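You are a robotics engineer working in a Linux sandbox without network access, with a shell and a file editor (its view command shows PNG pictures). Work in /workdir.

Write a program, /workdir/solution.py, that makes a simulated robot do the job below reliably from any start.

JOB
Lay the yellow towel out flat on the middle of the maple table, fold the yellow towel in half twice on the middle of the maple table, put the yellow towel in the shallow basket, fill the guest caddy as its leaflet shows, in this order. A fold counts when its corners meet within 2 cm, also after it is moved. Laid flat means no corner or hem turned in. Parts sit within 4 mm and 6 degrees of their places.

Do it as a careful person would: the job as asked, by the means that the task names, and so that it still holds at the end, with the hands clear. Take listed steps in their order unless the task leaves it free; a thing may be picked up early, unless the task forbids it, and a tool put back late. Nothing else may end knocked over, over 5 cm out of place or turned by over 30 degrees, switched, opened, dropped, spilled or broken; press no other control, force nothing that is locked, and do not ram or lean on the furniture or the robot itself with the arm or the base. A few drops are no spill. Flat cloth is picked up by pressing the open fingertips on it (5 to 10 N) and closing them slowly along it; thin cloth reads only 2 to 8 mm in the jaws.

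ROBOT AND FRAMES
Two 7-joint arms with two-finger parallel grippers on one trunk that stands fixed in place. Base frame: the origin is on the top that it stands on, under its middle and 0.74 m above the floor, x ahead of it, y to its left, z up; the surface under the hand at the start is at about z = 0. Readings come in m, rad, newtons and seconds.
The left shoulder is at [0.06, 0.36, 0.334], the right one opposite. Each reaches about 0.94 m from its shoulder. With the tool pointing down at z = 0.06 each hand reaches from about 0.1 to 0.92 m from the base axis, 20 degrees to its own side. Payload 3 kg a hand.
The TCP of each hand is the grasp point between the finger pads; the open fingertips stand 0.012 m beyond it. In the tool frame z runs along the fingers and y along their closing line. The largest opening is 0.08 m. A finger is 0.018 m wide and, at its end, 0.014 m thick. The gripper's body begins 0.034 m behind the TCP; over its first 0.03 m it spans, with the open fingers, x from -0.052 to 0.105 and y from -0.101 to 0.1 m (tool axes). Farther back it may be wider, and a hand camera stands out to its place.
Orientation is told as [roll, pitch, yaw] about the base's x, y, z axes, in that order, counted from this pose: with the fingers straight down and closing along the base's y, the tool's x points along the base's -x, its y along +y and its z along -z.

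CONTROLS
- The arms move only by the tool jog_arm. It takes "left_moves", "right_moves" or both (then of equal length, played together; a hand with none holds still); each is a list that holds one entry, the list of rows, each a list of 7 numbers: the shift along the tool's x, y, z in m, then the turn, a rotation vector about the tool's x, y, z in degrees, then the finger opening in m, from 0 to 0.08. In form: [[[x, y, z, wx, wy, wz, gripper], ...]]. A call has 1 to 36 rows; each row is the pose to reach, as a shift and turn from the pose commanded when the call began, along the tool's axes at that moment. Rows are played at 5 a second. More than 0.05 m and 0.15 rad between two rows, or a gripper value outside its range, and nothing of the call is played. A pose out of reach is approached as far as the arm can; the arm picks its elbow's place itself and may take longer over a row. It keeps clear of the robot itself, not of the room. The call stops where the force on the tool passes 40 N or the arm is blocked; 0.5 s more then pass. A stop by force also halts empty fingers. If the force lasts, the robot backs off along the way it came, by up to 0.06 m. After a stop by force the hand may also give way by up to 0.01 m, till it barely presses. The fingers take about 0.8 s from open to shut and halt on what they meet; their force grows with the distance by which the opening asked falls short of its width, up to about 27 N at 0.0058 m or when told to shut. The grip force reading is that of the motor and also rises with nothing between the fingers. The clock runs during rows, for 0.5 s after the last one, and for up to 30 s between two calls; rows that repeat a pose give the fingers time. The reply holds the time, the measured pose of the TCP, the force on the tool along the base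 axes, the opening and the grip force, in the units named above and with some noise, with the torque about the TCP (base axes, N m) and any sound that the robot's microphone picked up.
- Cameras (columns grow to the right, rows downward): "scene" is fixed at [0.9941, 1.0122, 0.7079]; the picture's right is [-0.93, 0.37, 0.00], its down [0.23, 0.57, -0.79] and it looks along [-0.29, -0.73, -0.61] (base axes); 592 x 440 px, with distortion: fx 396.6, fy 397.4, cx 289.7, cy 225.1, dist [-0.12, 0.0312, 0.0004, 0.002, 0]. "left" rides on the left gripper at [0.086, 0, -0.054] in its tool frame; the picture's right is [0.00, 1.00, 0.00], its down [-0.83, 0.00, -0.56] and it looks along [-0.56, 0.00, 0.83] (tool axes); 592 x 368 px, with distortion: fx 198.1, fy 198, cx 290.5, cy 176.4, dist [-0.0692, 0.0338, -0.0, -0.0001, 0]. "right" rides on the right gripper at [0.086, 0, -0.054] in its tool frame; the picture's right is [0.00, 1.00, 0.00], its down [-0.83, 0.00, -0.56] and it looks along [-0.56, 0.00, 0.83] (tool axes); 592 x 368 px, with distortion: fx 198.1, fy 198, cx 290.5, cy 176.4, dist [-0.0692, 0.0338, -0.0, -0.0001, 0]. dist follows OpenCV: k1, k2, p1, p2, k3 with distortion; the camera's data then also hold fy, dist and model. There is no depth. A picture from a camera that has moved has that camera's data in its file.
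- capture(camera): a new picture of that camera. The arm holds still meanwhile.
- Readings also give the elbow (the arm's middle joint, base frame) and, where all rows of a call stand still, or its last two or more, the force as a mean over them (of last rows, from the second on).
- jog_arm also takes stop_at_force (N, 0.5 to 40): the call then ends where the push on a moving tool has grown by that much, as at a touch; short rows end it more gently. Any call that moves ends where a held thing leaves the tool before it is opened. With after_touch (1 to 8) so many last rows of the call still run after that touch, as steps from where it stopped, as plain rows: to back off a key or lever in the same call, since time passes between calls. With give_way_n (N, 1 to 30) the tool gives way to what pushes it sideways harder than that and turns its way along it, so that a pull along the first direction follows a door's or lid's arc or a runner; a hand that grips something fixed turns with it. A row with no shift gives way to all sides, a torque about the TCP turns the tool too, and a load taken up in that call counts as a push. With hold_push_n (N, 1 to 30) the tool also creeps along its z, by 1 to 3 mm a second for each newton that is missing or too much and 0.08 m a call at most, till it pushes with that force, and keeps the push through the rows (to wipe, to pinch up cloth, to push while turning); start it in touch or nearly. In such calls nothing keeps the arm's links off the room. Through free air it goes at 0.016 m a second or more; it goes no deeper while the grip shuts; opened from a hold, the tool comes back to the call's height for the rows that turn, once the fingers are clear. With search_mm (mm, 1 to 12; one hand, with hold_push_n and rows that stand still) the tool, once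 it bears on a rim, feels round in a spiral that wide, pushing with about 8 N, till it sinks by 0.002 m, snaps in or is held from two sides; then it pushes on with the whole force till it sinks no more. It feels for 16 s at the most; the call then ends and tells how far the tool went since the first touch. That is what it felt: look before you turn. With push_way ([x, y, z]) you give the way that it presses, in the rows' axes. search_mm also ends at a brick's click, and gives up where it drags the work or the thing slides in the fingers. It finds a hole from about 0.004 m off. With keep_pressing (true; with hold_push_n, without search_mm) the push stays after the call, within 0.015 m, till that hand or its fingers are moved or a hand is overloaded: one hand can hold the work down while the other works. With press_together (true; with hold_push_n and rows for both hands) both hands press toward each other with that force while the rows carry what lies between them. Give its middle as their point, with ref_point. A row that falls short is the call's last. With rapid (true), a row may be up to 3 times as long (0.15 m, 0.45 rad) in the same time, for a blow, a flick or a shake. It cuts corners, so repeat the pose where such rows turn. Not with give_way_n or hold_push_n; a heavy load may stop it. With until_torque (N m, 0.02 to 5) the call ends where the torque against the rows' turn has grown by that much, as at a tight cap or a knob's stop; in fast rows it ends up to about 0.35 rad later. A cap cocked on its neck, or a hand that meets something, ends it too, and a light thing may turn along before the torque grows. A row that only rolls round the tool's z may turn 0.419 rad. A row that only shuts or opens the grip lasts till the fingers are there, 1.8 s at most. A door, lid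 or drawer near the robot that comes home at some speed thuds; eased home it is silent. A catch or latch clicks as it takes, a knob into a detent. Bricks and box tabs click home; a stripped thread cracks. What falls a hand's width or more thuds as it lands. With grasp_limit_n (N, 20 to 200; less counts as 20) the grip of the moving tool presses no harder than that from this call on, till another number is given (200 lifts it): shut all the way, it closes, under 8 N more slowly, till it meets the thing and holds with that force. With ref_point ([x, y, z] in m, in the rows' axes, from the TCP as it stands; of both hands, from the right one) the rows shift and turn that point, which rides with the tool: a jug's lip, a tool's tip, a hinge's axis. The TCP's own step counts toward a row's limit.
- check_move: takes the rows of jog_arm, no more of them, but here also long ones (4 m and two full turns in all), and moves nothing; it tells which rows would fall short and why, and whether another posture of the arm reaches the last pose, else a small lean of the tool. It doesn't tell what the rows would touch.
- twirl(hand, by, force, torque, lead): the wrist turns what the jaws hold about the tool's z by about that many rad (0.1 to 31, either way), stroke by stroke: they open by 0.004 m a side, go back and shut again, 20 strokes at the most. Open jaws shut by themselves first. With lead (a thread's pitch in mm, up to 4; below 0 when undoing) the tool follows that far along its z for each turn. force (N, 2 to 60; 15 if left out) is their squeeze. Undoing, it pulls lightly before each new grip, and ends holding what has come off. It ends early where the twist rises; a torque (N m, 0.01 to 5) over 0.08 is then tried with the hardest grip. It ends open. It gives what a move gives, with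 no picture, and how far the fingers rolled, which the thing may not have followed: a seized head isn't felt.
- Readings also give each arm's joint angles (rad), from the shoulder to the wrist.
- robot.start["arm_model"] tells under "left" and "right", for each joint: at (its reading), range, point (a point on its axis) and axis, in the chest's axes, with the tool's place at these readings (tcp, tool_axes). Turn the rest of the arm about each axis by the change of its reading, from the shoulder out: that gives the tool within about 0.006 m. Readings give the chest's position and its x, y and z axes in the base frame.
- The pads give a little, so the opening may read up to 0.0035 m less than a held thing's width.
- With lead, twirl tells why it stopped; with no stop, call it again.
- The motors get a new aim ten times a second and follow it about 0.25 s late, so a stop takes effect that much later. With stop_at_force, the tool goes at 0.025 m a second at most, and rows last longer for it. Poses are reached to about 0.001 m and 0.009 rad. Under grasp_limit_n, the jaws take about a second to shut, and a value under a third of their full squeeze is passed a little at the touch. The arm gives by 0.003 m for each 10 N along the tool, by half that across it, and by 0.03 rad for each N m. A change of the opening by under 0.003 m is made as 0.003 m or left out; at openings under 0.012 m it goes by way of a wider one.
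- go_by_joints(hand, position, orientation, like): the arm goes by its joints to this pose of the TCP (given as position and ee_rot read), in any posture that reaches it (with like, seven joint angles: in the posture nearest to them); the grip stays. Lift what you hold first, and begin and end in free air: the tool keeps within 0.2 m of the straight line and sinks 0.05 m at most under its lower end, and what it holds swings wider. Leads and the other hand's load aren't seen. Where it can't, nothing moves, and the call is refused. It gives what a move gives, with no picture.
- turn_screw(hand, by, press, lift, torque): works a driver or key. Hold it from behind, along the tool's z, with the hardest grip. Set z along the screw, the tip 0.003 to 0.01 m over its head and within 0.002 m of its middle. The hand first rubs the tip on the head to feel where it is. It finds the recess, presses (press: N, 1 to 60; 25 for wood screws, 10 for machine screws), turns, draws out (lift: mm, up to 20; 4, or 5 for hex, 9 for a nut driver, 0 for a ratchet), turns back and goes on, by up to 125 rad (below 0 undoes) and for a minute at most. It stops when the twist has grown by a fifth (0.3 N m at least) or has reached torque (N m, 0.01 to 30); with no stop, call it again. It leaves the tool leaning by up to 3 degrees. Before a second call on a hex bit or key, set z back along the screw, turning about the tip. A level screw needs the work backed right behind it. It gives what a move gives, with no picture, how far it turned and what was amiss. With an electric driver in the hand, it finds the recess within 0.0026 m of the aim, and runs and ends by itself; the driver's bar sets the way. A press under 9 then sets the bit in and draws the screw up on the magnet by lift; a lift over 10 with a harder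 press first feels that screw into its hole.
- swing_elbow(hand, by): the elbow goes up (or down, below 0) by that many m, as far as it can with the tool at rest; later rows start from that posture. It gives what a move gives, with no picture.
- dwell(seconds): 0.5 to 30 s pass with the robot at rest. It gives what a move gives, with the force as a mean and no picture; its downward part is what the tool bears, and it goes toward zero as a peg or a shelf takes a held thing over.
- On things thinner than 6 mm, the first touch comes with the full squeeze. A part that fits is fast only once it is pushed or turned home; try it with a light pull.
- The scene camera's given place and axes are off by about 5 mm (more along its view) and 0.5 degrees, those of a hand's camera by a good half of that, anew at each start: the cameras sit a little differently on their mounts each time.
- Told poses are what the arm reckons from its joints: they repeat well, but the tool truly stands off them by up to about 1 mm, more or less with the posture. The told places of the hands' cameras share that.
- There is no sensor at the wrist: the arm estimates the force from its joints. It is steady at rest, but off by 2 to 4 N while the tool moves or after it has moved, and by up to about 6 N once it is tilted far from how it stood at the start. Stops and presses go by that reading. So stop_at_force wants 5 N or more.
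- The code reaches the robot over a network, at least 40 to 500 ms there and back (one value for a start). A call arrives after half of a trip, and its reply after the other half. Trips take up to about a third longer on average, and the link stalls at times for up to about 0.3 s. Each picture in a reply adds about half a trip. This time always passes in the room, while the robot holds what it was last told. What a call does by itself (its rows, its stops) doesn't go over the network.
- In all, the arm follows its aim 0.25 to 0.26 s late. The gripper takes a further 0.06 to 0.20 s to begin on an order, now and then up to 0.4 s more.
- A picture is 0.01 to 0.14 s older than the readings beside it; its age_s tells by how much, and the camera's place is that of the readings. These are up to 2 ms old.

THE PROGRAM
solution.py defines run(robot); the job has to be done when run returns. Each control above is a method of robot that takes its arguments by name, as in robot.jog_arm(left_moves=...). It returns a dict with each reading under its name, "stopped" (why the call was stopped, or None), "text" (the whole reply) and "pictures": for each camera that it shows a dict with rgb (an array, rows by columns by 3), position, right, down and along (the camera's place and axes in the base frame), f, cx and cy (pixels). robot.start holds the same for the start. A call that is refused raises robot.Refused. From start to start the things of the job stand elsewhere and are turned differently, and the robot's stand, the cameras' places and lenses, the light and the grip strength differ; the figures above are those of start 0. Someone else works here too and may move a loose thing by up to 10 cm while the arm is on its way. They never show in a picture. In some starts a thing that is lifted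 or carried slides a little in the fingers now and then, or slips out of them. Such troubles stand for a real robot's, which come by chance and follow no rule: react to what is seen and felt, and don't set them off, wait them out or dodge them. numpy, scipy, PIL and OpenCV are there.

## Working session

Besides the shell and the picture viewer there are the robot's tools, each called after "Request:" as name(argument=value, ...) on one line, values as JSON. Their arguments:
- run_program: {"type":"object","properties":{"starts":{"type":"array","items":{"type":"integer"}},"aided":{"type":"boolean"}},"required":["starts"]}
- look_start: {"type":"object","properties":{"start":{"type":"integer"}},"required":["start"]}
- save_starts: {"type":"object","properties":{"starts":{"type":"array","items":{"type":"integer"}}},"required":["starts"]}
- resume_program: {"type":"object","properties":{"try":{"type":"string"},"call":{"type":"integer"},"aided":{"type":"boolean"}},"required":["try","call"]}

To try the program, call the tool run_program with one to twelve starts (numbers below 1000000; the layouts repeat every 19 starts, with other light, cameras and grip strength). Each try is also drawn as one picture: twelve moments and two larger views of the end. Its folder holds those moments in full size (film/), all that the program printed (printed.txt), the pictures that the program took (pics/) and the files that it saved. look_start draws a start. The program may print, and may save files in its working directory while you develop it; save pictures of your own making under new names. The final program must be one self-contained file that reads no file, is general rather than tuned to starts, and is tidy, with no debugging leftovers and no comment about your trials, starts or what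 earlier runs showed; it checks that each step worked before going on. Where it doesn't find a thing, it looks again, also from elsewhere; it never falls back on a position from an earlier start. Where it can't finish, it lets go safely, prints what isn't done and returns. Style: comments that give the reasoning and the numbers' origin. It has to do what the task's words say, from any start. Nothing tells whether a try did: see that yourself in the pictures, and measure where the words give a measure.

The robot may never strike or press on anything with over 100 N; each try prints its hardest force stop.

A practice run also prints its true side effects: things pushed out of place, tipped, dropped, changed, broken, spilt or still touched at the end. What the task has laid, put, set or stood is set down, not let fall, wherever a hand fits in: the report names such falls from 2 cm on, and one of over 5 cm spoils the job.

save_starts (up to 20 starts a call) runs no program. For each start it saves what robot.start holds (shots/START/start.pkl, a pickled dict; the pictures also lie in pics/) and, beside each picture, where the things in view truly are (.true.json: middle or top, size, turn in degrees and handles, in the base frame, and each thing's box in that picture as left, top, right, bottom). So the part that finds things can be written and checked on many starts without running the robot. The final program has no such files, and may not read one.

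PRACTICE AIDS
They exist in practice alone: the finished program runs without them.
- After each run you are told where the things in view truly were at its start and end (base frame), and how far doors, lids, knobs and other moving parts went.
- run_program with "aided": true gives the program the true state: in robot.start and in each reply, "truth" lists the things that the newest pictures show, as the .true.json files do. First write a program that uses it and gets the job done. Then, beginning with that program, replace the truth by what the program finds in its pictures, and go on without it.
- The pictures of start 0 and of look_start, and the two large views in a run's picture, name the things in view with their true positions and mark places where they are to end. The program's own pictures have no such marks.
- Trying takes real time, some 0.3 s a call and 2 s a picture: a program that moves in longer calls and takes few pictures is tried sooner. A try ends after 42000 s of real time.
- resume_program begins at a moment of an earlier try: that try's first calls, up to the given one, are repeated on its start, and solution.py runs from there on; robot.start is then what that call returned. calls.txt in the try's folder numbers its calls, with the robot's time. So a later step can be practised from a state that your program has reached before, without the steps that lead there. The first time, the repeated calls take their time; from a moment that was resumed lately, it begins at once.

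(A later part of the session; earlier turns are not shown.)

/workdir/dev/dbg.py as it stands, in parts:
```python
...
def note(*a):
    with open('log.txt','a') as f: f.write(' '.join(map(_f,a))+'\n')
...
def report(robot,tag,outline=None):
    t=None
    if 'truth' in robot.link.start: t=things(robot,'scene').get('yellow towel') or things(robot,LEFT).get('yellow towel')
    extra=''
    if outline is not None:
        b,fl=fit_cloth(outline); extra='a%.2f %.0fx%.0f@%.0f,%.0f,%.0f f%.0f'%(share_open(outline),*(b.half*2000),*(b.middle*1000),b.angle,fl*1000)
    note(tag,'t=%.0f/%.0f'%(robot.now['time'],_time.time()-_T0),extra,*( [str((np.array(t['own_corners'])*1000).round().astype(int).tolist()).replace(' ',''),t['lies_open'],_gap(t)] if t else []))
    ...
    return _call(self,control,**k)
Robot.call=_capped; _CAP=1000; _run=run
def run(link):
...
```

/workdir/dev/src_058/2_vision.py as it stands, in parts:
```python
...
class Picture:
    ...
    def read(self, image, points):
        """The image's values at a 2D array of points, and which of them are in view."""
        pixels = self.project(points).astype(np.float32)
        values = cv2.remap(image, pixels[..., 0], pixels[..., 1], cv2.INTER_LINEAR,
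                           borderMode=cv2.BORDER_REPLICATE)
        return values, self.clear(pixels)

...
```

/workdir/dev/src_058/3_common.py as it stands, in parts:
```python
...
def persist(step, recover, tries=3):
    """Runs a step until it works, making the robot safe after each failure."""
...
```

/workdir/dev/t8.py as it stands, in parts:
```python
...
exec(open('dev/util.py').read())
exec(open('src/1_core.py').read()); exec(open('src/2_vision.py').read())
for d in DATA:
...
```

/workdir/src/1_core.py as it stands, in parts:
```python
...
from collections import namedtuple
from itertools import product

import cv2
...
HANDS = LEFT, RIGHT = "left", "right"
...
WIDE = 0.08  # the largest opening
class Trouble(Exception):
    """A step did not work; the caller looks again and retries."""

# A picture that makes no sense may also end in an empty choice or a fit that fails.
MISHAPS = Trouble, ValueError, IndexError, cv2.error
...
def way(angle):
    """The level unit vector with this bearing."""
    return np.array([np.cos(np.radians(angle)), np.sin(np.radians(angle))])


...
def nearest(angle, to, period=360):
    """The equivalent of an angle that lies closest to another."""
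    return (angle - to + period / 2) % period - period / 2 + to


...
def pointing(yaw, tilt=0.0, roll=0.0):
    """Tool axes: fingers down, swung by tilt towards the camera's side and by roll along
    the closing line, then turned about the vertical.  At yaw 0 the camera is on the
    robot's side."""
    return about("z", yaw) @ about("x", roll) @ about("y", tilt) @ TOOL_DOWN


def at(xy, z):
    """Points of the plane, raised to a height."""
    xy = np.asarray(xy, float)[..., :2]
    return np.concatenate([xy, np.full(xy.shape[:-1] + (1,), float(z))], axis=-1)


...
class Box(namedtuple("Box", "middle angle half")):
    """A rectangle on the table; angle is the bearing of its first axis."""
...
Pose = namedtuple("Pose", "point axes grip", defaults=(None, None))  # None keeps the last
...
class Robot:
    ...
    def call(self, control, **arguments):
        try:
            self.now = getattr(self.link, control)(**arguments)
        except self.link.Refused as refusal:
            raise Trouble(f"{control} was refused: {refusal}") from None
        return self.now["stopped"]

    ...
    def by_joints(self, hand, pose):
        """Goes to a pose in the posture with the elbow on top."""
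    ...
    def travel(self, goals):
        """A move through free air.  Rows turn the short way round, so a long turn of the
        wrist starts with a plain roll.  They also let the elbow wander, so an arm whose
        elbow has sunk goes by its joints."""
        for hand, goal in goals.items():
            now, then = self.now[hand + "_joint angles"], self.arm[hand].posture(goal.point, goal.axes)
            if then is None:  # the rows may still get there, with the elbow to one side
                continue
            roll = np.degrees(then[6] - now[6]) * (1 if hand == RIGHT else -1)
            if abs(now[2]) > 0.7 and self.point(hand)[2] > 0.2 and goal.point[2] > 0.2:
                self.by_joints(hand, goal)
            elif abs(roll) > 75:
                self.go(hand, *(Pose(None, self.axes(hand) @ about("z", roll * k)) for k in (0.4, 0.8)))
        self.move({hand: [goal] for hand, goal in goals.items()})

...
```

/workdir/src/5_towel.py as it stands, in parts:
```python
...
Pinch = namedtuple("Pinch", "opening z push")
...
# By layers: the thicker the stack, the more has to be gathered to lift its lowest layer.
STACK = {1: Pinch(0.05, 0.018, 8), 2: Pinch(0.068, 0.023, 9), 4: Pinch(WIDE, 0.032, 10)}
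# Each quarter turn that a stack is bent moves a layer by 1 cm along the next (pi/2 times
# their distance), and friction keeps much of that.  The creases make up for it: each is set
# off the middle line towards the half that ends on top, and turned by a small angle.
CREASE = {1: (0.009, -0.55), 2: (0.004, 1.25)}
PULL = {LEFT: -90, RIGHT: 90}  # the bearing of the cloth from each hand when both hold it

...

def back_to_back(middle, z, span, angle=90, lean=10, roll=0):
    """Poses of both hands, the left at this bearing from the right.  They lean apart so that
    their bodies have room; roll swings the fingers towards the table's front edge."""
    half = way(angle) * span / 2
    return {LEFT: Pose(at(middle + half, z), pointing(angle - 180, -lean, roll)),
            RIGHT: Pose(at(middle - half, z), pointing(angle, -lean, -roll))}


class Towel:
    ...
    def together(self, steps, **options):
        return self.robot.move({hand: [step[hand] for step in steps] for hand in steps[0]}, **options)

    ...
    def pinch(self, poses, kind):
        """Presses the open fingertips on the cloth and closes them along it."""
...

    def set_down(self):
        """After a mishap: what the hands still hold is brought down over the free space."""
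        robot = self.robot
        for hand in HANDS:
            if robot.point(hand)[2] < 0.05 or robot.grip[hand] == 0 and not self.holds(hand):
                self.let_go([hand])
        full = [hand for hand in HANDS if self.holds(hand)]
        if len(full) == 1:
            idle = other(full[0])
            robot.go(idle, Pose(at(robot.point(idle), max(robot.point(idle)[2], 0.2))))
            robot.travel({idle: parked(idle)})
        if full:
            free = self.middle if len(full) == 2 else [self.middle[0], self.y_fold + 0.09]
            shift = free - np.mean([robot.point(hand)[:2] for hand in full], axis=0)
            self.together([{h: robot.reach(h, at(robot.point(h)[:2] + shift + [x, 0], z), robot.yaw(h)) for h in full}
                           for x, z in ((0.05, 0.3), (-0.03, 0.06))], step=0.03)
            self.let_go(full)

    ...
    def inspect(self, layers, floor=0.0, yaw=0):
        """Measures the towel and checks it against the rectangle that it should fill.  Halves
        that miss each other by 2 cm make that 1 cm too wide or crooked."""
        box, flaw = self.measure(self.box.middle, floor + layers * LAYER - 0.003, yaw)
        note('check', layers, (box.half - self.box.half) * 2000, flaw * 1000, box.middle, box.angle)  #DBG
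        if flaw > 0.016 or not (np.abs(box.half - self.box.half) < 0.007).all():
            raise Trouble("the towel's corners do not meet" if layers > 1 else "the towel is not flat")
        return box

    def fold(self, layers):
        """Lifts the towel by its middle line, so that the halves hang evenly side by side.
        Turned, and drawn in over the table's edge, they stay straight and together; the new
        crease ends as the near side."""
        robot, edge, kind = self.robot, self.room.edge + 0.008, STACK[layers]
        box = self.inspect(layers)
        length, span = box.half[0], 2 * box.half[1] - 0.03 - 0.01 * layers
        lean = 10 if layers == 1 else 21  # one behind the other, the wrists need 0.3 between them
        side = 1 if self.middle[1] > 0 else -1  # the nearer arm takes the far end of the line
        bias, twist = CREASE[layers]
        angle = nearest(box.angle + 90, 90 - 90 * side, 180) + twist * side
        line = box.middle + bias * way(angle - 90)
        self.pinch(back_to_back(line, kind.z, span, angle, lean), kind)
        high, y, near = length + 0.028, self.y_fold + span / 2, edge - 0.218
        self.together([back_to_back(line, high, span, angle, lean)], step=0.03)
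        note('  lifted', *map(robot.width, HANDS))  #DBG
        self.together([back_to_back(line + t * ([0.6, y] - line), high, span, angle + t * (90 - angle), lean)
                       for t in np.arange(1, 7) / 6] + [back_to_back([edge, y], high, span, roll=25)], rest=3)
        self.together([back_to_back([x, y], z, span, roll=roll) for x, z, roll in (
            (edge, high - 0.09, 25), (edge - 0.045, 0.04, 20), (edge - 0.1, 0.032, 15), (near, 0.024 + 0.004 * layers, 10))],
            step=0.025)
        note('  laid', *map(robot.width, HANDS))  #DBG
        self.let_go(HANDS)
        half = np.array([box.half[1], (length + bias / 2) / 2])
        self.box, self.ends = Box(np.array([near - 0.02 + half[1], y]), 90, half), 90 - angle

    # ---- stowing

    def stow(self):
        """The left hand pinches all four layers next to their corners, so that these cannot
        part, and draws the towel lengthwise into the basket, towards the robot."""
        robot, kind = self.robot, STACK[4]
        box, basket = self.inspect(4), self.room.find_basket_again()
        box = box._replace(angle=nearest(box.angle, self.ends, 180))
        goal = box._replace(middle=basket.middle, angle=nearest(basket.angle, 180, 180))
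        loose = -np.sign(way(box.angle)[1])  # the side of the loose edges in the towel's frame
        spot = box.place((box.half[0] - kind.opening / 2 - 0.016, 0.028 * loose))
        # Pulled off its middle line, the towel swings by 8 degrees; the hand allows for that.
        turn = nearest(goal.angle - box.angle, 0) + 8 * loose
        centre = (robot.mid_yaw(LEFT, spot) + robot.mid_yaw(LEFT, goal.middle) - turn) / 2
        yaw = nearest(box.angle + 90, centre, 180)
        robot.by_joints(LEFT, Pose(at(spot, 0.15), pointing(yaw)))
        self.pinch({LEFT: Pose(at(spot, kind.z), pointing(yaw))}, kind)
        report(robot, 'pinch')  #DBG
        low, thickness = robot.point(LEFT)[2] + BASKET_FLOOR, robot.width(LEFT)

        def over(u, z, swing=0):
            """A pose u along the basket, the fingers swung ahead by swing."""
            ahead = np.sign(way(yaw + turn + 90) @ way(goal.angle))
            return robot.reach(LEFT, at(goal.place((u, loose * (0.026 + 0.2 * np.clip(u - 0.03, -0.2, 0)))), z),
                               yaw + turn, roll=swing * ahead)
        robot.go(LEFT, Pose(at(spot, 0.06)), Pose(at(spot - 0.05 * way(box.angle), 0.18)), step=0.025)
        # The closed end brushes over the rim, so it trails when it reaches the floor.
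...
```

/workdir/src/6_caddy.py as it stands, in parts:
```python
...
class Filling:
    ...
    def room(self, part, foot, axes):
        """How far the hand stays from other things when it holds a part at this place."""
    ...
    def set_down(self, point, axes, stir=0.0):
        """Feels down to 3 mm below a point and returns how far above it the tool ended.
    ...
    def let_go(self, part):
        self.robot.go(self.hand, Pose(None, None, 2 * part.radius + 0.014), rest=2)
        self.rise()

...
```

```bash
cd /workdir; cp -r src dev/src_059; python3 - <<'E'
p='src/5_towel.py'; s=open(p).read()
def rep(a,b):
    global s
    assert s.count(a)==1,(s.count(a),a); s=s.replace(a,b)
rep('''STACK = {1: Pinch(0.05, 0.018, 8), 2: Pinch(0.068, 0.023, 9), 4: Pinch(WIDE, 0.032, 10)}
# Each quarter turn that a stack is bent moves a layer by 1 cm along the next (pi/2 times
# their distance), and friction keeps much of that.  The creases make up for it: each is set
# off the middle line towards the half that ends on top, and turned by a small angle.
CREASE = {1: (0.009, -0.55), 2: (0.004, 1.25)}
''','''STACK = {1: Pinch(0.05, 0.018, 8), 2: Pinch(0.056, 0.023, 10), 4: Pinch(WIDE, 0.032, 10)}
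_V = np.random.default_rng().integers(0, 2, 2)  #DBG
STACK[2], STACK[4] = STACK[2]._replace(push=10 + 4 * int(_V[0])), STACK[4]._replace(push=10 + 6 * int(_V[1]))  #DBG
# Each quarter turn that a stack is bent moves a layer by 1 cm along the next (pi/2 times
# their distance), so the second fold leaves the lowest corner short.  The first fold makes
# up for that: fingertips 64 mm apart that close 5 degrees askew shift the upper half by 6 mm.
SKEW, SHIFT = 5, 0.006
''')
rep('''def back_to_back(middle, z, span, angle=90, lean=10, roll=0):
    """Poses of both hands, the left at this bearing from the right.  They lean apart so that
    their bodies have room; roll swings the fingers towards the table's front edge."""
    half = way(angle) * span / 2
    return {LEFT: Pose(at(middle + half, z), pointing(angle - 180, -lean, roll)),
            RIGHT: Pose(at(middle - half, z), pointing(angle, -lean, -roll))}
''','''def back_to_back(middle, z, span, angle=90, lean=10, roll=0, skew=0):
    """Poses of both hands, the left at this bearing from the right.  They lean apart so that
    their bodies have room; roll swings the fingers towards the table's front edge."""
    half = way(angle) * span / 2
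    return {LEFT: Pose(at(middle + half, z), pointing(angle + skew - 180, -lean, roll)),
            RIGHT: Pose(at(middle - half, z), pointing(angle + skew, -lean, -roll))}
''')
a=s.index("        robot, edge, kind = self.robot, self.room.edge + 0.008, STACK[layers]"); b=s.index("    # ---- stowing")
s=s[:a]+'''        robot, edge, kind = self.robot, self.room.edge, STACK[layers]
        box = self.inspect(layers)
        length, span = box.half[0], 2 * box.half[1] - 0.04
        lean = 10 if layers == 1 else 21  # one behind the other, the wrists need 0.3 between them
        side = 1 if self.middle[1] > 0 else -1  # the nearer arm takes the far end of the line
        angle = nearest(box.angle + 90, 90 - 90 * side, 180)
        # The lower of two layers only rises well into a pinch that is set on its own middle.
        line, skew = (box.middle, -SKEW * side) if layers == 1 else (box.middle - [0, side * SHIFT / 2], 0)
        self.pinch(back_to_back(line, kind.z, span, angle, lean, skew=skew), kind)
        # Two layers doubled read 8 mm and more in the jaws, one alone 7 mm at the most.
        whole = layers == 1 or min(map(robot.width, HANDS)) > 0.007
        high, y, near = length + 0.028, self.y_fold + span / 2, edge - 0.21
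        self.together([back_to_back(line, high, span, angle, lean)], step=0.03)
        note('  lifted', kind.push, *map(robot.width, HANDS))  #DBG
        if not whole or not all(map(self.holds, HANDS)):
            raise Trouble("a layer of the towel was left behind")
        # The hanging stack is 3 cm thick at its foot, and all of it has to clear the edge.
        self.together([back_to_back(line + t * ([0.6, y] - line), high, span, angle + t * (90 - angle), lean)
                       for t in np.arange(1, 7) / 6] + [back_to_back([edge + 0.033, y], high, span, roll=30)], rest=3)
        path = ((edge + 0.033, high - 0.085, 30), (edge - 0.032, 0.042, 25), (edge - 0.092, 0.034, 15),
                (near, 0.024 + 0.004 * layers, 10))
        self.together([back_to_back([x, y], z, span, roll=roll) for x, z, roll in path], step=0.025)
        note('  laid', *map(robot.width, HANDS))  #DBG
        self.let_go(HANDS)
        half = np.array([box.half[1], length / 2])
        self.box, self.ends = Box(np.array([near - 0.02 + half[1], y]), 90, half), 90 - angle

'''+s[b:]
rep('''        if flaw > 0.016 or not (np.abs(box.half - self.box.half) < 0.007).all():''','''        flaws, sizes = {1: (0.018, 0.009), 2: (0.0105, 0.0045), 4: (0.013, 0.0045)}[layers]
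        if flaw > flaws or not (np.abs(box.half - self.box.half) < sizes).all():''')
rep("kind.opening / 2 - 0.016, 0.028 * loose","kind.opening / 2 - 0.018, 0.028 * loose")
rep("        report(robot, 'pinch')  #DBG\n","        report(robot, 'pinch'); note('push', kind.push)  #DBG\n")
rep('''    def set_down(self):
        """After a mishap: what the hands still hold is brought down over the free space."""
        robot = self.robot
''','''    def set_down(self):
        """After a mishap: what the hands still hold is brought down over the free space.  If
        it slips on the way, the hands are looked over anew."""
        persist(self.empty_hands, lambda: None)

    def empty_hands(self):
        robot = self.robot
''')
open(p,'w').write(s)
p='src/1_core.py'; s=open(p).read()
rep('''                self.by_joints(hand, goal)
            elif abs(roll) > 75:
''','''                with suppress(Trouble):  # where it finds no way, the rows may
                    self.by_joints(hand, goal)
                    continue
            if abs(roll) > 75:
''')
rep("from itertools import product\n","from contextlib import suppress\nfrom itertools import product\n")
open(p,'w').write(s)
E
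grep -h "^check 1" runs/05[789]_*/log.txt | awk '{print $3,$4}' | tr '\n' ' '; cat src/6_caddy.py
```

```text
[6.4,12.7] 11.66 [6.2,12.7] 11.7 [4.2,7.3] 8.912 [-0.1,7.5] 10.37 [-10.6,-2.6] 12.32 [-11.7,-1.8] 13.84 [-10.3,0.2] 10.37 [-6.0,4.6] 15.46 [-1.0,10.4] 13.11 [-4.1,-1.6] 11.87 [0.5,7.5] 8.974 [3.4,8.8] 10.92 [2.2,10.0] 11.42 [3.6,9.5] 9.613 [3.0,9.5] 9.364 [5.9,12.7] 11.41 [0.8,6.1] 8.496 [3.9,9.4] 9.534 [0.0,5.1] 12.73 [0.2,7.7] 10.37 [-1.0,5.0] 8.637 [-0.6,3.3] 11.94 [-1.1,5.8] 9.728 [3.7,9.5] 9.498 [-1.6,4.8] 8.815 [-2.6,4.7] 10.29 [1.1,7.7] 9.448 [0.5,8.9] 11.47 [-9.1,0.7] 13.92 [-0.1,8.6] 9.896 [-1.8,5.5] 11.05 
# ------------------------------------------------------------------------------ the caddy

CARRY = 0.1  # a carried part's foot passes over the bottles, whose caps reach to 0.084


def aside(point, axes):
    """The TCP's place, level with a point, from which the camera looks most steeply down on
    what stands below that point without losing it over the picture's top edge."""
    return point - (0.06 + 0.15 * axes[2, 0]) * at(unit(axes[:2, 0]), 0)


class Filling:
    """Brings the parts from the tray into the caddy, one hand doing all."""

    def __init__(self, robot, y_mid):
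        self.robot, self.y_mid, self.hand = robot, y_mid, RIGHT
        self.caddy, self.tray, self.places, self.seated = None, None, {}, []

    def empty(self):
        return [part for part in RECESSED if part not in self.seated]

    def view(self, point, axes, grip=None):
        self.robot.travel({self.hand: Pose(point, axes, grip)})
        return self.robot.look(self.hand)

    def orbit(self, xy, height, yaws):
        """Pictures of a place from several sides.  Yaws are counted towards the other arm,
        the way in which the wrist turns farthest."""
        side, pictures = 1 if self.hand == RIGHT else -1, []
        for yaw in sorted(yaws, reverse=self.robot.axes(self.hand)[1, 1] < 0):
            pictures.append(self.view(*self.robot.reach(self.hand, at(xy, height), side * yaw, WIDE)))
        return pictures

    def survey(self, finder, name):
        return search(self.robot, self.hand, finder, name, (0.48, self.y_mid - 0.32), 0.42, 10)

    def prepare(self):
        """Finds the caddy, gives the job to the nearer hand, and measures how that hand's
        camera sits on its mount: the recesses must come out alike from all sides."""
        self.caddy = self.survey(lambda picture: find_caddy(picture, self.empty()), "caddy")
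        self.hand = LEFT if self.caddy.middle[1] > 0 else RIGHT
        self.robot.travel({other(self.hand): parked(other(self.hand))})
        middle = self.caddy.middle
        pictures = self.orbit(middle - [0.09, 0], 0.21, [0]) + self.orbit(middle, 0.15, [0, 90, 180])
        caddy = find_caddy(pictures[-1], self.empty()) or self.caddy
        self.caddy, share, mount = fit_caddy(pictures, caddy, self.empty(), np.zeros(6))
        note('calibrated', self.hand, self.caddy.middle, self.caddy.angle, share, mount * 1000)  #DBG
        if share < 0.6:
            raise Trouble("the caddy's recesses are not where its outline puts them")
        self.robot.mount[self.hand] = mount

    def take_stock(self, wanted):
        """Finds the parts that are still to be brought: on the tray, and if the wanted one
        is not there, on the table and the caddy, where it may have slipped or been moved."""
        self.tray, self.places = self.survey(find_tray, "tray"), {}
        for middle, span, feet in ((self.tray.middle, 0.13, [TRAY_FLOOR]),
                                   (self.caddy.middle, 0.13, [0.003, CADDY_TOP]),
                                   (self.tray.middle + [0.04, 0.13], 0.15, [0.0]),
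                                   (self.tray.middle + [0.04, -0.13], 0.15, [0.0])):
            pictures = self.orbit(middle, 0.19, [0, 180])
            for part, foot in product(PARTS, feet):
                if part not in self.seated and part not in self.places:
                    place = find_part(pictures, part, middle, span, foot)
                    if place is not None:
                        self.places[part] = place
            if wanted in self.places:
                return
        raise Trouble(f"the {wanted.name} does not stand anywhere in sight")

    def seat(self, part):
        return at(self.caddy.place(part.seat[:2]), part.seat[2])

    def room(self, part, foot, axes):
        """How far the hand stays from other things when it holds a part at this place."""
        point, arm = foot + UP * part.hold, self.robot.arm[self.hand]
        if not all(0.245 < arm.stretch(p, axes) < 0.695 for p in (point, aside(point + UP * CARRY, axes))):
            return -1.0
        points = point + hand_underside(2 * part.radius + 0.014) @ axes.T
        standing = {**self.places, **{p: self.seat(p) for p in self.seated if p is not DISH}}
        gaps = [np.maximum(np.linalg.norm(points[:, :2] - place[:2], axis=1) - p.radius,
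                           points[:, 2] - place[2] - p.height).min()
                for p, place in standing.items() if p is not part]
        # The leaflet stands behind the tray and leans back by 3 in 4.
        leaflet = self.tray.corners()[:, 0].min() - 0.015
        return min(gaps + [0.8 * (points[:, 0] + 0.75 * points[:, 2] - leaflet).min(), 0.008])

    def choose_grip(self, part):
        """Tool axes for taking and for seating a part.  It is round, so the two yaws are
        free; the tilt must be the same.  Room counts first, then little turning."""
        spots, options = (self.places[part], self.seat(part)), []
        now = bearing(self.robot.axes(self.hand)[:, 1]) - 90
        for tilt in (0, -12, 12):
            rooms = [{yaw: self.room(part, spot, pointing(yaw, tilt))
                      for yaw in self.robot.yaws(self.hand, spot)} for spot in spots]
            for (take, a), (put, b) in product(rooms[0].items(), rooms[1].items()):
                effort = 20 * abs(tilt) + abs(put - take) + abs(nearest(now, take) - take)
                options.append((min(a, b) + 0.2 * (a + b) - 1e-5 * effort, take, put, tilt, a, b))
        _, take, put, tilt, *rooms = max(options)
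        note(part.name, 'grip', take, put, tilt, np.array(rooms) * 1000)  #DBG
        if min(rooms) < -0.002:
            raise Trouble(f"there is no room for the hand round the {part.name}")
        return pointing(take, tilt), pointing(put, tilt)

    def lower(self, point, axes):
        """Across at the present height, then straight down, the last bit slowly."""
        robot, hand = self.robot, self.hand
        robot.go(hand, Pose(at(point, robot.point(hand)[2]), axes), Pose(point + UP * 0.01),
                 Pose(point + UP * 0.003), Pose(point), step=0.025)

    def rise(self, height=CARRY + 0.025):
        point = self.robot.point(self.hand)
        if point[2] < height:
            self.robot.go(self.hand, Pose(at(point, height)), step=0.03)

    def holds(self, part):
        return (self.robot.grip[self.hand] == 0
                and -0.005 < self.robot.width(self.hand) - 2 * part.radius < 0.003)

    def measure(self, part, place, axes):
        """A part's place from two sides of the spot over it, ending right above it."""
        above = at(place, CARRY + 0.025)
        pictures = [self.view(aside(above + UP * 0.02, axes), axes, 2 * part.radius + 0.014),
                    self.view(above, axes)]
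        found, share = fit_rim(pictures, place, part.rim)
        note('  measured', share, (found - place) * 1000)  #DBG
        if share < 0.4:
            raise Trouble(f"the {part.name} does not stand where it should")
        return found

    def take(self, part, axes):
        """Grips a part and returns where its foot is in the tool frame."""
        robot, hand = self.robot, self.hand
        place = self.places[part] = self.measure(part, self.places[part], axes)
        self.lower(place + UP * part.hold, axes)
        robot.go(hand, Pose(None, None, 0.0), rest=3, grasp_limit_n=20)
        if not self.holds(part):
            raise Trouble(f"the fingers did not close on the {part.name}")
        foot = (place - robot.point(hand)) @ robot.axes(hand) * [1, 0, 1]  # the jaws centre it in y
        self.rise(CARRY + part.hold)
        return foot

    def sight_seat(self, part, axes):
        """With the part in the hand, measures where its seat is now."""
        for _ in range(3):
            seat = self.seat(part)
            picture = self.view(aside(at(seat, CARRY + part.hold), axes), axes)
            _, share, _ = fit_caddy([picture], self.caddy, self.empty())
            rim = DISH.rim if part is SOAP else Rim(0.01, RED, ((part.radius + PLAY, 1),))
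            found, own_share = fit_rim([picture], at(seat, DISH.seat[2]), rim)
            note('  seat', share, own_share, (found - seat)[:2] * 1000)  #DBG
            if share > 0.3 and own_share > 0.4:
                self.caddy = self.caddy._replace(middle=self.caddy.middle + (found - seat)[:2])
                return self.seat(part)
            self.find_caddy_again()
        raise Trouble(f"the seat of the {part.name} cannot be made out")

    def find_caddy_again(self):
        angles = self.caddy.angle + np.arange(-42, 43, 6)
        self.caddy = self.survey(lambda picture: find_caddy(picture, self.empty(), angles), "caddy")

    def set_down(self, point, axes, stir=0.0):
        """Feels down to 3 mm below a point and returns how far above it the tool ended.
        Aim and grip are together about as uncertain as the play in a recess, so the tool may
        stir in a small circle while the foot passes the rim, 10 mm over the floor."""
        self.lower(point + UP * 0.013, axes)
        spiral = [point + at(stir * way(60 * row), 0.012 - 0.0004 * row) for row in range(18 if stir else 0)]
        self.robot.go(self.hand, *(Pose(p, axes) for p in spiral + [point + UP * 0.004, point - UP * 0.003]),
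                      step=0.0025, stop_at_force=10)
        note('  down', (self.robot.point(self.hand) - point) * 1000, self.robot.force(self.hand))  #DBG
        return self.robot.point(self.hand)[2] - point[2]

    def let_go(self, part):
        self.robot.go(self.hand, Pose(None, None, 2 * part.radius + 0.014), rest=2)
        self.rise()

    def bring(self, part):
        if part not in self.places:
            self.take_stock(part)
        take, put = self.choose_grip(part)
        foot = self.take(part, take)
        try:
            seat = self.sight_seat(part, put)
            short = self.set_down(seat - put @ foot, put, 0.0 if part is SOAP else 0.002)
            if short > 0.0025 or not self.holds(part):
                raise Trouble(f"the {part.name} did not go down into its seat")
        except Trouble:
            # It caught on the rim or slid in the fingers.  On its old spot it stands level
            # again, ready for a fresh grip.
            if self.holds(part):
                self.rise(CARRY + part.hold)
                self.robot.travel({self.hand: Pose(at(self.places[part], CARRY + part.hold), take)})
                self.set_down(self.places[part] - take @ foot, take)
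            raise
        self.let_go(part)
        del self.places[part]
        off = self.measure(part, seat, put) - seat
        truth(self.robot, part, 'seated')  #DBG
        if np.linalg.norm(off[:2]) > 0.005 or abs(off[2]) > 0.003:  # stirring shifts the caddy by 2 mm
            raise Trouble(f"the {part.name} does not sit in its place")
        self.seated.append(part)

    def run(self):
        persist(self.prepare, self.rise)
        for part in PARTS:
            def recover(part=part):
                truth(self.robot, part, 'trouble')  #DBG
                self.let_go(part)
                self.places = {}
            persist(lambda part=part: self.bring(part), recover, 6)
```

```bash
cd /workdir; python3 - <<'E'
p='src/1_core.py'; s=open(p).read()
def rep(a,b):
    global s
    assert s.count(a)==1,(s.count(a),a); s=s.replace(a,b)
rep('''# A picture that makes no sense''','''class Refusal(Trouble):
    """The robot turned a call down, and nothing has moved."""


# A picture that makes no sense''')
rep('raise Trouble(f"{control} was refused','raise Refusal(f"{control} was refused')
rep('with suppress(Trouble):','with suppress(Refusal):')
open(p,'w').write(s)
E
sed -i 's/_CAP=1000/_CAP=750/' dev/dbg.py; python3 build.py debug; timeout 500 python3 dev/t14.py 2>&1 | tail -25 | cut -c1-200
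```

```text
1651 lines
stretch right [0.773 0.155 0.151] 0.702
a layer of the towel was left behind
layout 10 [0.583 0.296] 0.155 stretch right [0.773 0.155 0.236] 0.701
stretch right [0.773 0.155 0.236] 0.701
stretch right [0.773 0.155 0.236] 0.701
stretch right [0.773 0.155 0.236] 0.701
stretch right [0.773 0.155 0.215] 0.7
stretch right [0.773 0.155 0.172] 0.701
stretch right [0.773 0.155 0.151] 0.702
a layer of the towel was left behind
layout 11 [0.583 0.289] 0.149 a layer of the towel was left behind
layout 12 [0.583 0.194] 0.054 a layer of the towel was left behind
layout 13 [0.583 0.213] 0.06 a layer of the towel was left behind
layout 14 [0.583 0.311] 0.143 a layer of the towel was left behind
layout 15 [ 0.583 -0.091] -0.233 a layer of the towel was left behind
layout 16 [0.583 0.3  ] 0.155 stretch right [0.773 0.155 0.236] 0.701
stretch right [0.773 0.155 0.236] 0.701
stretch right [0.773 0.155 0.236] 0.701
stretch right [0.773 0.155 0.236] 0.701
stretch right [0.773 0.155 0.215] 0.7
stretch right [0.773 0.155 0.172] 0.701
stretch right [0.773 0.155 0.151] 0.702
a layer of the towel was left behind
layout 17 [0.583 0.199] 0.031 a layer of the towel was left behind
layout 18 [0.583 0.2  ] 0.06 a layer of the towel was left behind
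```

```bash
cd /workdir; grep -n "grip_width" dev/t14.py | cut -c1-220; sed -i 's/else *0\?\.00[0-9]*/else .009/' dev/t14.py; grep -n "grip_width" dev/t14.py | cut -c1-220
```

```text
(no output)
```

```bash
cd /workdir; grep -n "width" dev/t14.py | cut -c1-220
```

```text
(no output)
```

```bash
cd /workdir; cut -c1-240 dev/t14.py | head -50
```

```text
exec(open('/workdir/dev/mock.py').read())
def note(*a): pass
for s in range(19):
    m=Mock([]); robot=m.R=Robot(m); room=mock_room(robot,s); T=Towel(robot,room); print('layout',s,T.middle.round(3),round(T.y_fold,3),end=' ')
    low=[1]; oj=m.jog_arm; j7=[]
    def jog(**k):
        r=oj(**k); j7.append(r['left_joint angles'][6])
        for h in HANDS:
            R=Rotation.from_euler('xyz',r[h+'_ee_rot']).as_matrix()@TOOL_DOWN
            low.append(room.clearance(np.array(r[h+'_position'])+hand_underside(.046)@R.T) if room.basket is not room.homes['basket'] else 1)
        return r
    m.jog_arm=jog
    def measure(xy,z,yaw=0):
        for turn in (0,180): robot.travel({RIGHT:T.aside(),LEFT:overhead(np.array([xy[0],max(xy[1],-.02)])-0.03*way(yaw-turn),.38,yaw-turn,15,None)})
        return T.box._replace(angle=nearest(T.box.angle,90,180)),0
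    T.measure=measure
    try:
        T.box=Box(T.middle,90,TOWEL_HALF); T.fold(1); T.fold(2); b=T.box
        room.basket=room.homes['basket']
        def again():
            robot.travel({LEFT:overhead(room.basket.middle-[.03,0],.45,0,15,None)}); return room.basket
        room.find_basket_again=again
        print('gap towel-basket %.3f'%room.basket.gap(b.corners()).min(),'caddy %.3f'%room.caddy.gap(b.corners()).min(),'clear %.3f'%min(low),'ends',T.ends,end=' '); T.stow(); print('j7',np.round([j7[-8],j7[-1]],2),robot.arm[LEFT].low[6],ro
    except Trouble as e: print(e)
```

```bash
cd /workdir; grep -n "width" dev/mock.py | cut -c1-260; sed -i 's/\.007/.009/;s/\.006\b/.009/' dev/mock.py; timeout 550 python3 dev/t14.py 2>&1 | grep -v "^stretch right" | cut -c1-150
```

```text
26:            now[h+'_position']=q.tolist(); now[h+'_ee_rot']=Rotation.from_matrix(Q@TOOL_DOWN).as_euler('xyz').tolist(); now[h+'_grip_width']=max(r[6],s.w)
layout 0 [0.583 0.243] 0.058 a layer of the towel was left behind
layout 1 [0.583 0.295] 0.144 a layer of the towel was left behind
layout 2 [0.583 0.298] 0.155 stretch right [0.773 0.155 0.236] 0.701
a layer of the towel was left behind
layout 3 [0.583 0.221] 0.064 a layer of the towel was left behind
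layout 4 [0.583 0.255] 0.097 a layer of the towel was left behind
layout 5 [0.583 0.32 ] 0.155 stretch right [0.773 0.155 0.236] 0.701
a layer of the towel was left behind
layout 6 [0.583 0.1  ] -0.04 a layer of the towel was left behind
layout 7 [0.583 0.274] 0.089 a layer of the towel was left behind
layout 8 [0.583 0.19 ] 0.049 a layer of the towel was left behind
layout 9 [0.583 0.32 ] 0.155 stretch right [0.773 0.155 0.236] 0.701
a layer of the towel was left behind
layout 10 [0.583 0.296] 0.155 stretch right [0.773 0.155 0.236] 0.701
a layer of the towel was left behind
layout 11 [0.583 0.289] 0.149 a layer of the towel was left behind
layout 12 [0.583 0.194] 0.054 a layer of the towel was left behind
layout 13 [0.583 0.213] 0.06 a layer of the towel was left behind
layout 14 [0.583 0.311] 0.143 a layer of the towel was left behind
layout 15 [ 0.583 -0.091] -0.233 a layer of the towel was left behind
layout 16 [0.583 0.3  ] 0.155 stretch right [0.773 0.155 0.236] 0.701
a layer of the towel was left behind
layout 17 [0.583 0.199] 0.031 a layer of the towel was left behind
layout 18 [0.583 0.2  ] 0.06 a layer of the towel was left behind
```

```bash
cd /workdir; grep -n "s\.w *=" dev/mock.py | cut -c1-200; sed -i 's/max(r\[6\],s.w)/max(r[6],s.w,.009)/' dev/mock.py; timeout 550 python3 dev/t14.py 2>&1 | grep -v "^stretch right" | cut -c1-150
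```

```text
8:        s.start=pickle.load(open('/workdir/shots/0/start.pkl','rb')); s.start.pop('truth',None); s.now=dict(s.start); s.pics=pics; s.k=0; s.w=.005; s.R=None
layout 0 [0.583 0.243] 0.058 gap towel-basket 0.106 caddy 0.044 clear 0.026 ends 90.0 j7 [-2.84 -1.69] -3.64774 2.07694
layout 1 [0.583 0.295] 0.144 stretch right [0.773 0.144 0.1  ] 0.701
gap towel-basket 0.048 caddy 0.079 clear 0.026 ends 90.0 j7 [0.16 0.8 ] -3.64774 2.07694
layout 2 [0.583 0.298] 0.155 stretch right [0.773 0.155 0.236] 0.701
gap towel-basket 0.153 caddy 0.164 clear 0.026 ends 90.0 j7 [0.14 1.1 ] -3.64774 2.07694
layout 3 [0.583 0.221] 0.064 gap towel-basket 0.162 caddy 0.072 clear 0.026 ends 90.0 j7 [-2.85 -1.94] -3.64774 2.07694
layout 4 [0.583 0.255] 0.097 gap towel-basket 0.145 caddy 0.070 clear 0.026 ends 90.0 j7 [0.24 0.69] -3.64774 2.07694
layout 5 [0.583 0.32 ] 0.155 stretch right [0.773 0.155 0.236] 0.701
gap towel-basket 0.120 caddy 0.094 clear 0.026 ends 90.0 j7 [0.14 0.92] -3.64774 2.07694
layout 6 [0.583 0.1  ] -0.04 gap towel-basket 0.107 caddy 0.157 clear 0.026 ends 90.0 j7 [-2.68 -1.51] -3.64774 2.07694
layout 7 [0.583 0.274] 0.089 gap towel-basket 0.047 caddy 0.043 clear 0.023 ends 90.0 j7 [-2.89 -1.91] -3.64774 2.07694
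layout 8 [0.583 0.19 ] 0.049 gap towel-basket 0.056 caddy 0.119 clear 0.026 ends 90.0 j7 [-2.82 -1.73] -3.64774 2.07694
layout 9 [0.583 0.32 ] 0.155 stretch right [0.773 0.155 0.236] 0.701
gap towel-basket 0.104 caddy 0.089 clear 0.026 ends 90.0 j7 [0.14 0.86] -3.64774 2.07694
layout 10 [0.583 0.296] 0.155 stretch right [0.773 0.155 0.236] 0.701
gap towel-basket 0.108 caddy 0.092 clear 0.026 ends 90.0 j7 [0.14 0.85] -3.64774 2.07694
layout 11 [0.583 0.289] 0.149 stretch right [0.773 0.149 0.122] 0.701
gap towel-basket 0.183 caddy 0.154 clear 0.026 ends 90.0 j7 [0.15 0.78] -3.64774 2.07694
layout 12 [0.583 0.194] 0.054 gap towel-basket 0.146 caddy 0.136 clear 0.026 ends 90.0 j7 [0.31 1.11] -3.64774 2.07694
layout 13 [0.583 0.213] 0.06 gap towel-basket 0.042 caddy 0.073 clear 0.026 ends 90.0 j7 [-2.84 -1.97] -3.64774 2.07694
layout 14 [0.583 0.311] 0.143 stretch right [0.773 0.143 0.079] 0.703
gap towel-basket 0.114 caddy 0.061 clear 0.026 ends 90.0 j7 [0.16 0.93] -3.64774 2.07694
layout 15 [ 0.583 -0.091] -0.233 gap towel-basket 0.066 caddy 0.087 clear 0.026 ends -90.0 j7 [ 0.79 -1.09] -3.64774 2.07694
layout 16 [0.583 0.3  ] 0.155 stretch right [0.773 0.155 0.236] 0.701
gap towel-basket 0.050 caddy 0.196 clear 0.026 ends 90.0 j7 [0.14 0.46] -3.64774 2.07694
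layout 17 [0.583 0.199] 0.031 gap towel-basket 0.062 caddy 0.076 clear 0.026 ends 90.0 j7 [0.35 0.62] -3.64774 2.07694
layout 18 [0.583 0.2  ] 0.06 gap towel-basket 0.126 caddy 0.117 clear 0.026 ends 90.0 j7 [0.3  0.74] -3.64774 2.07694
```

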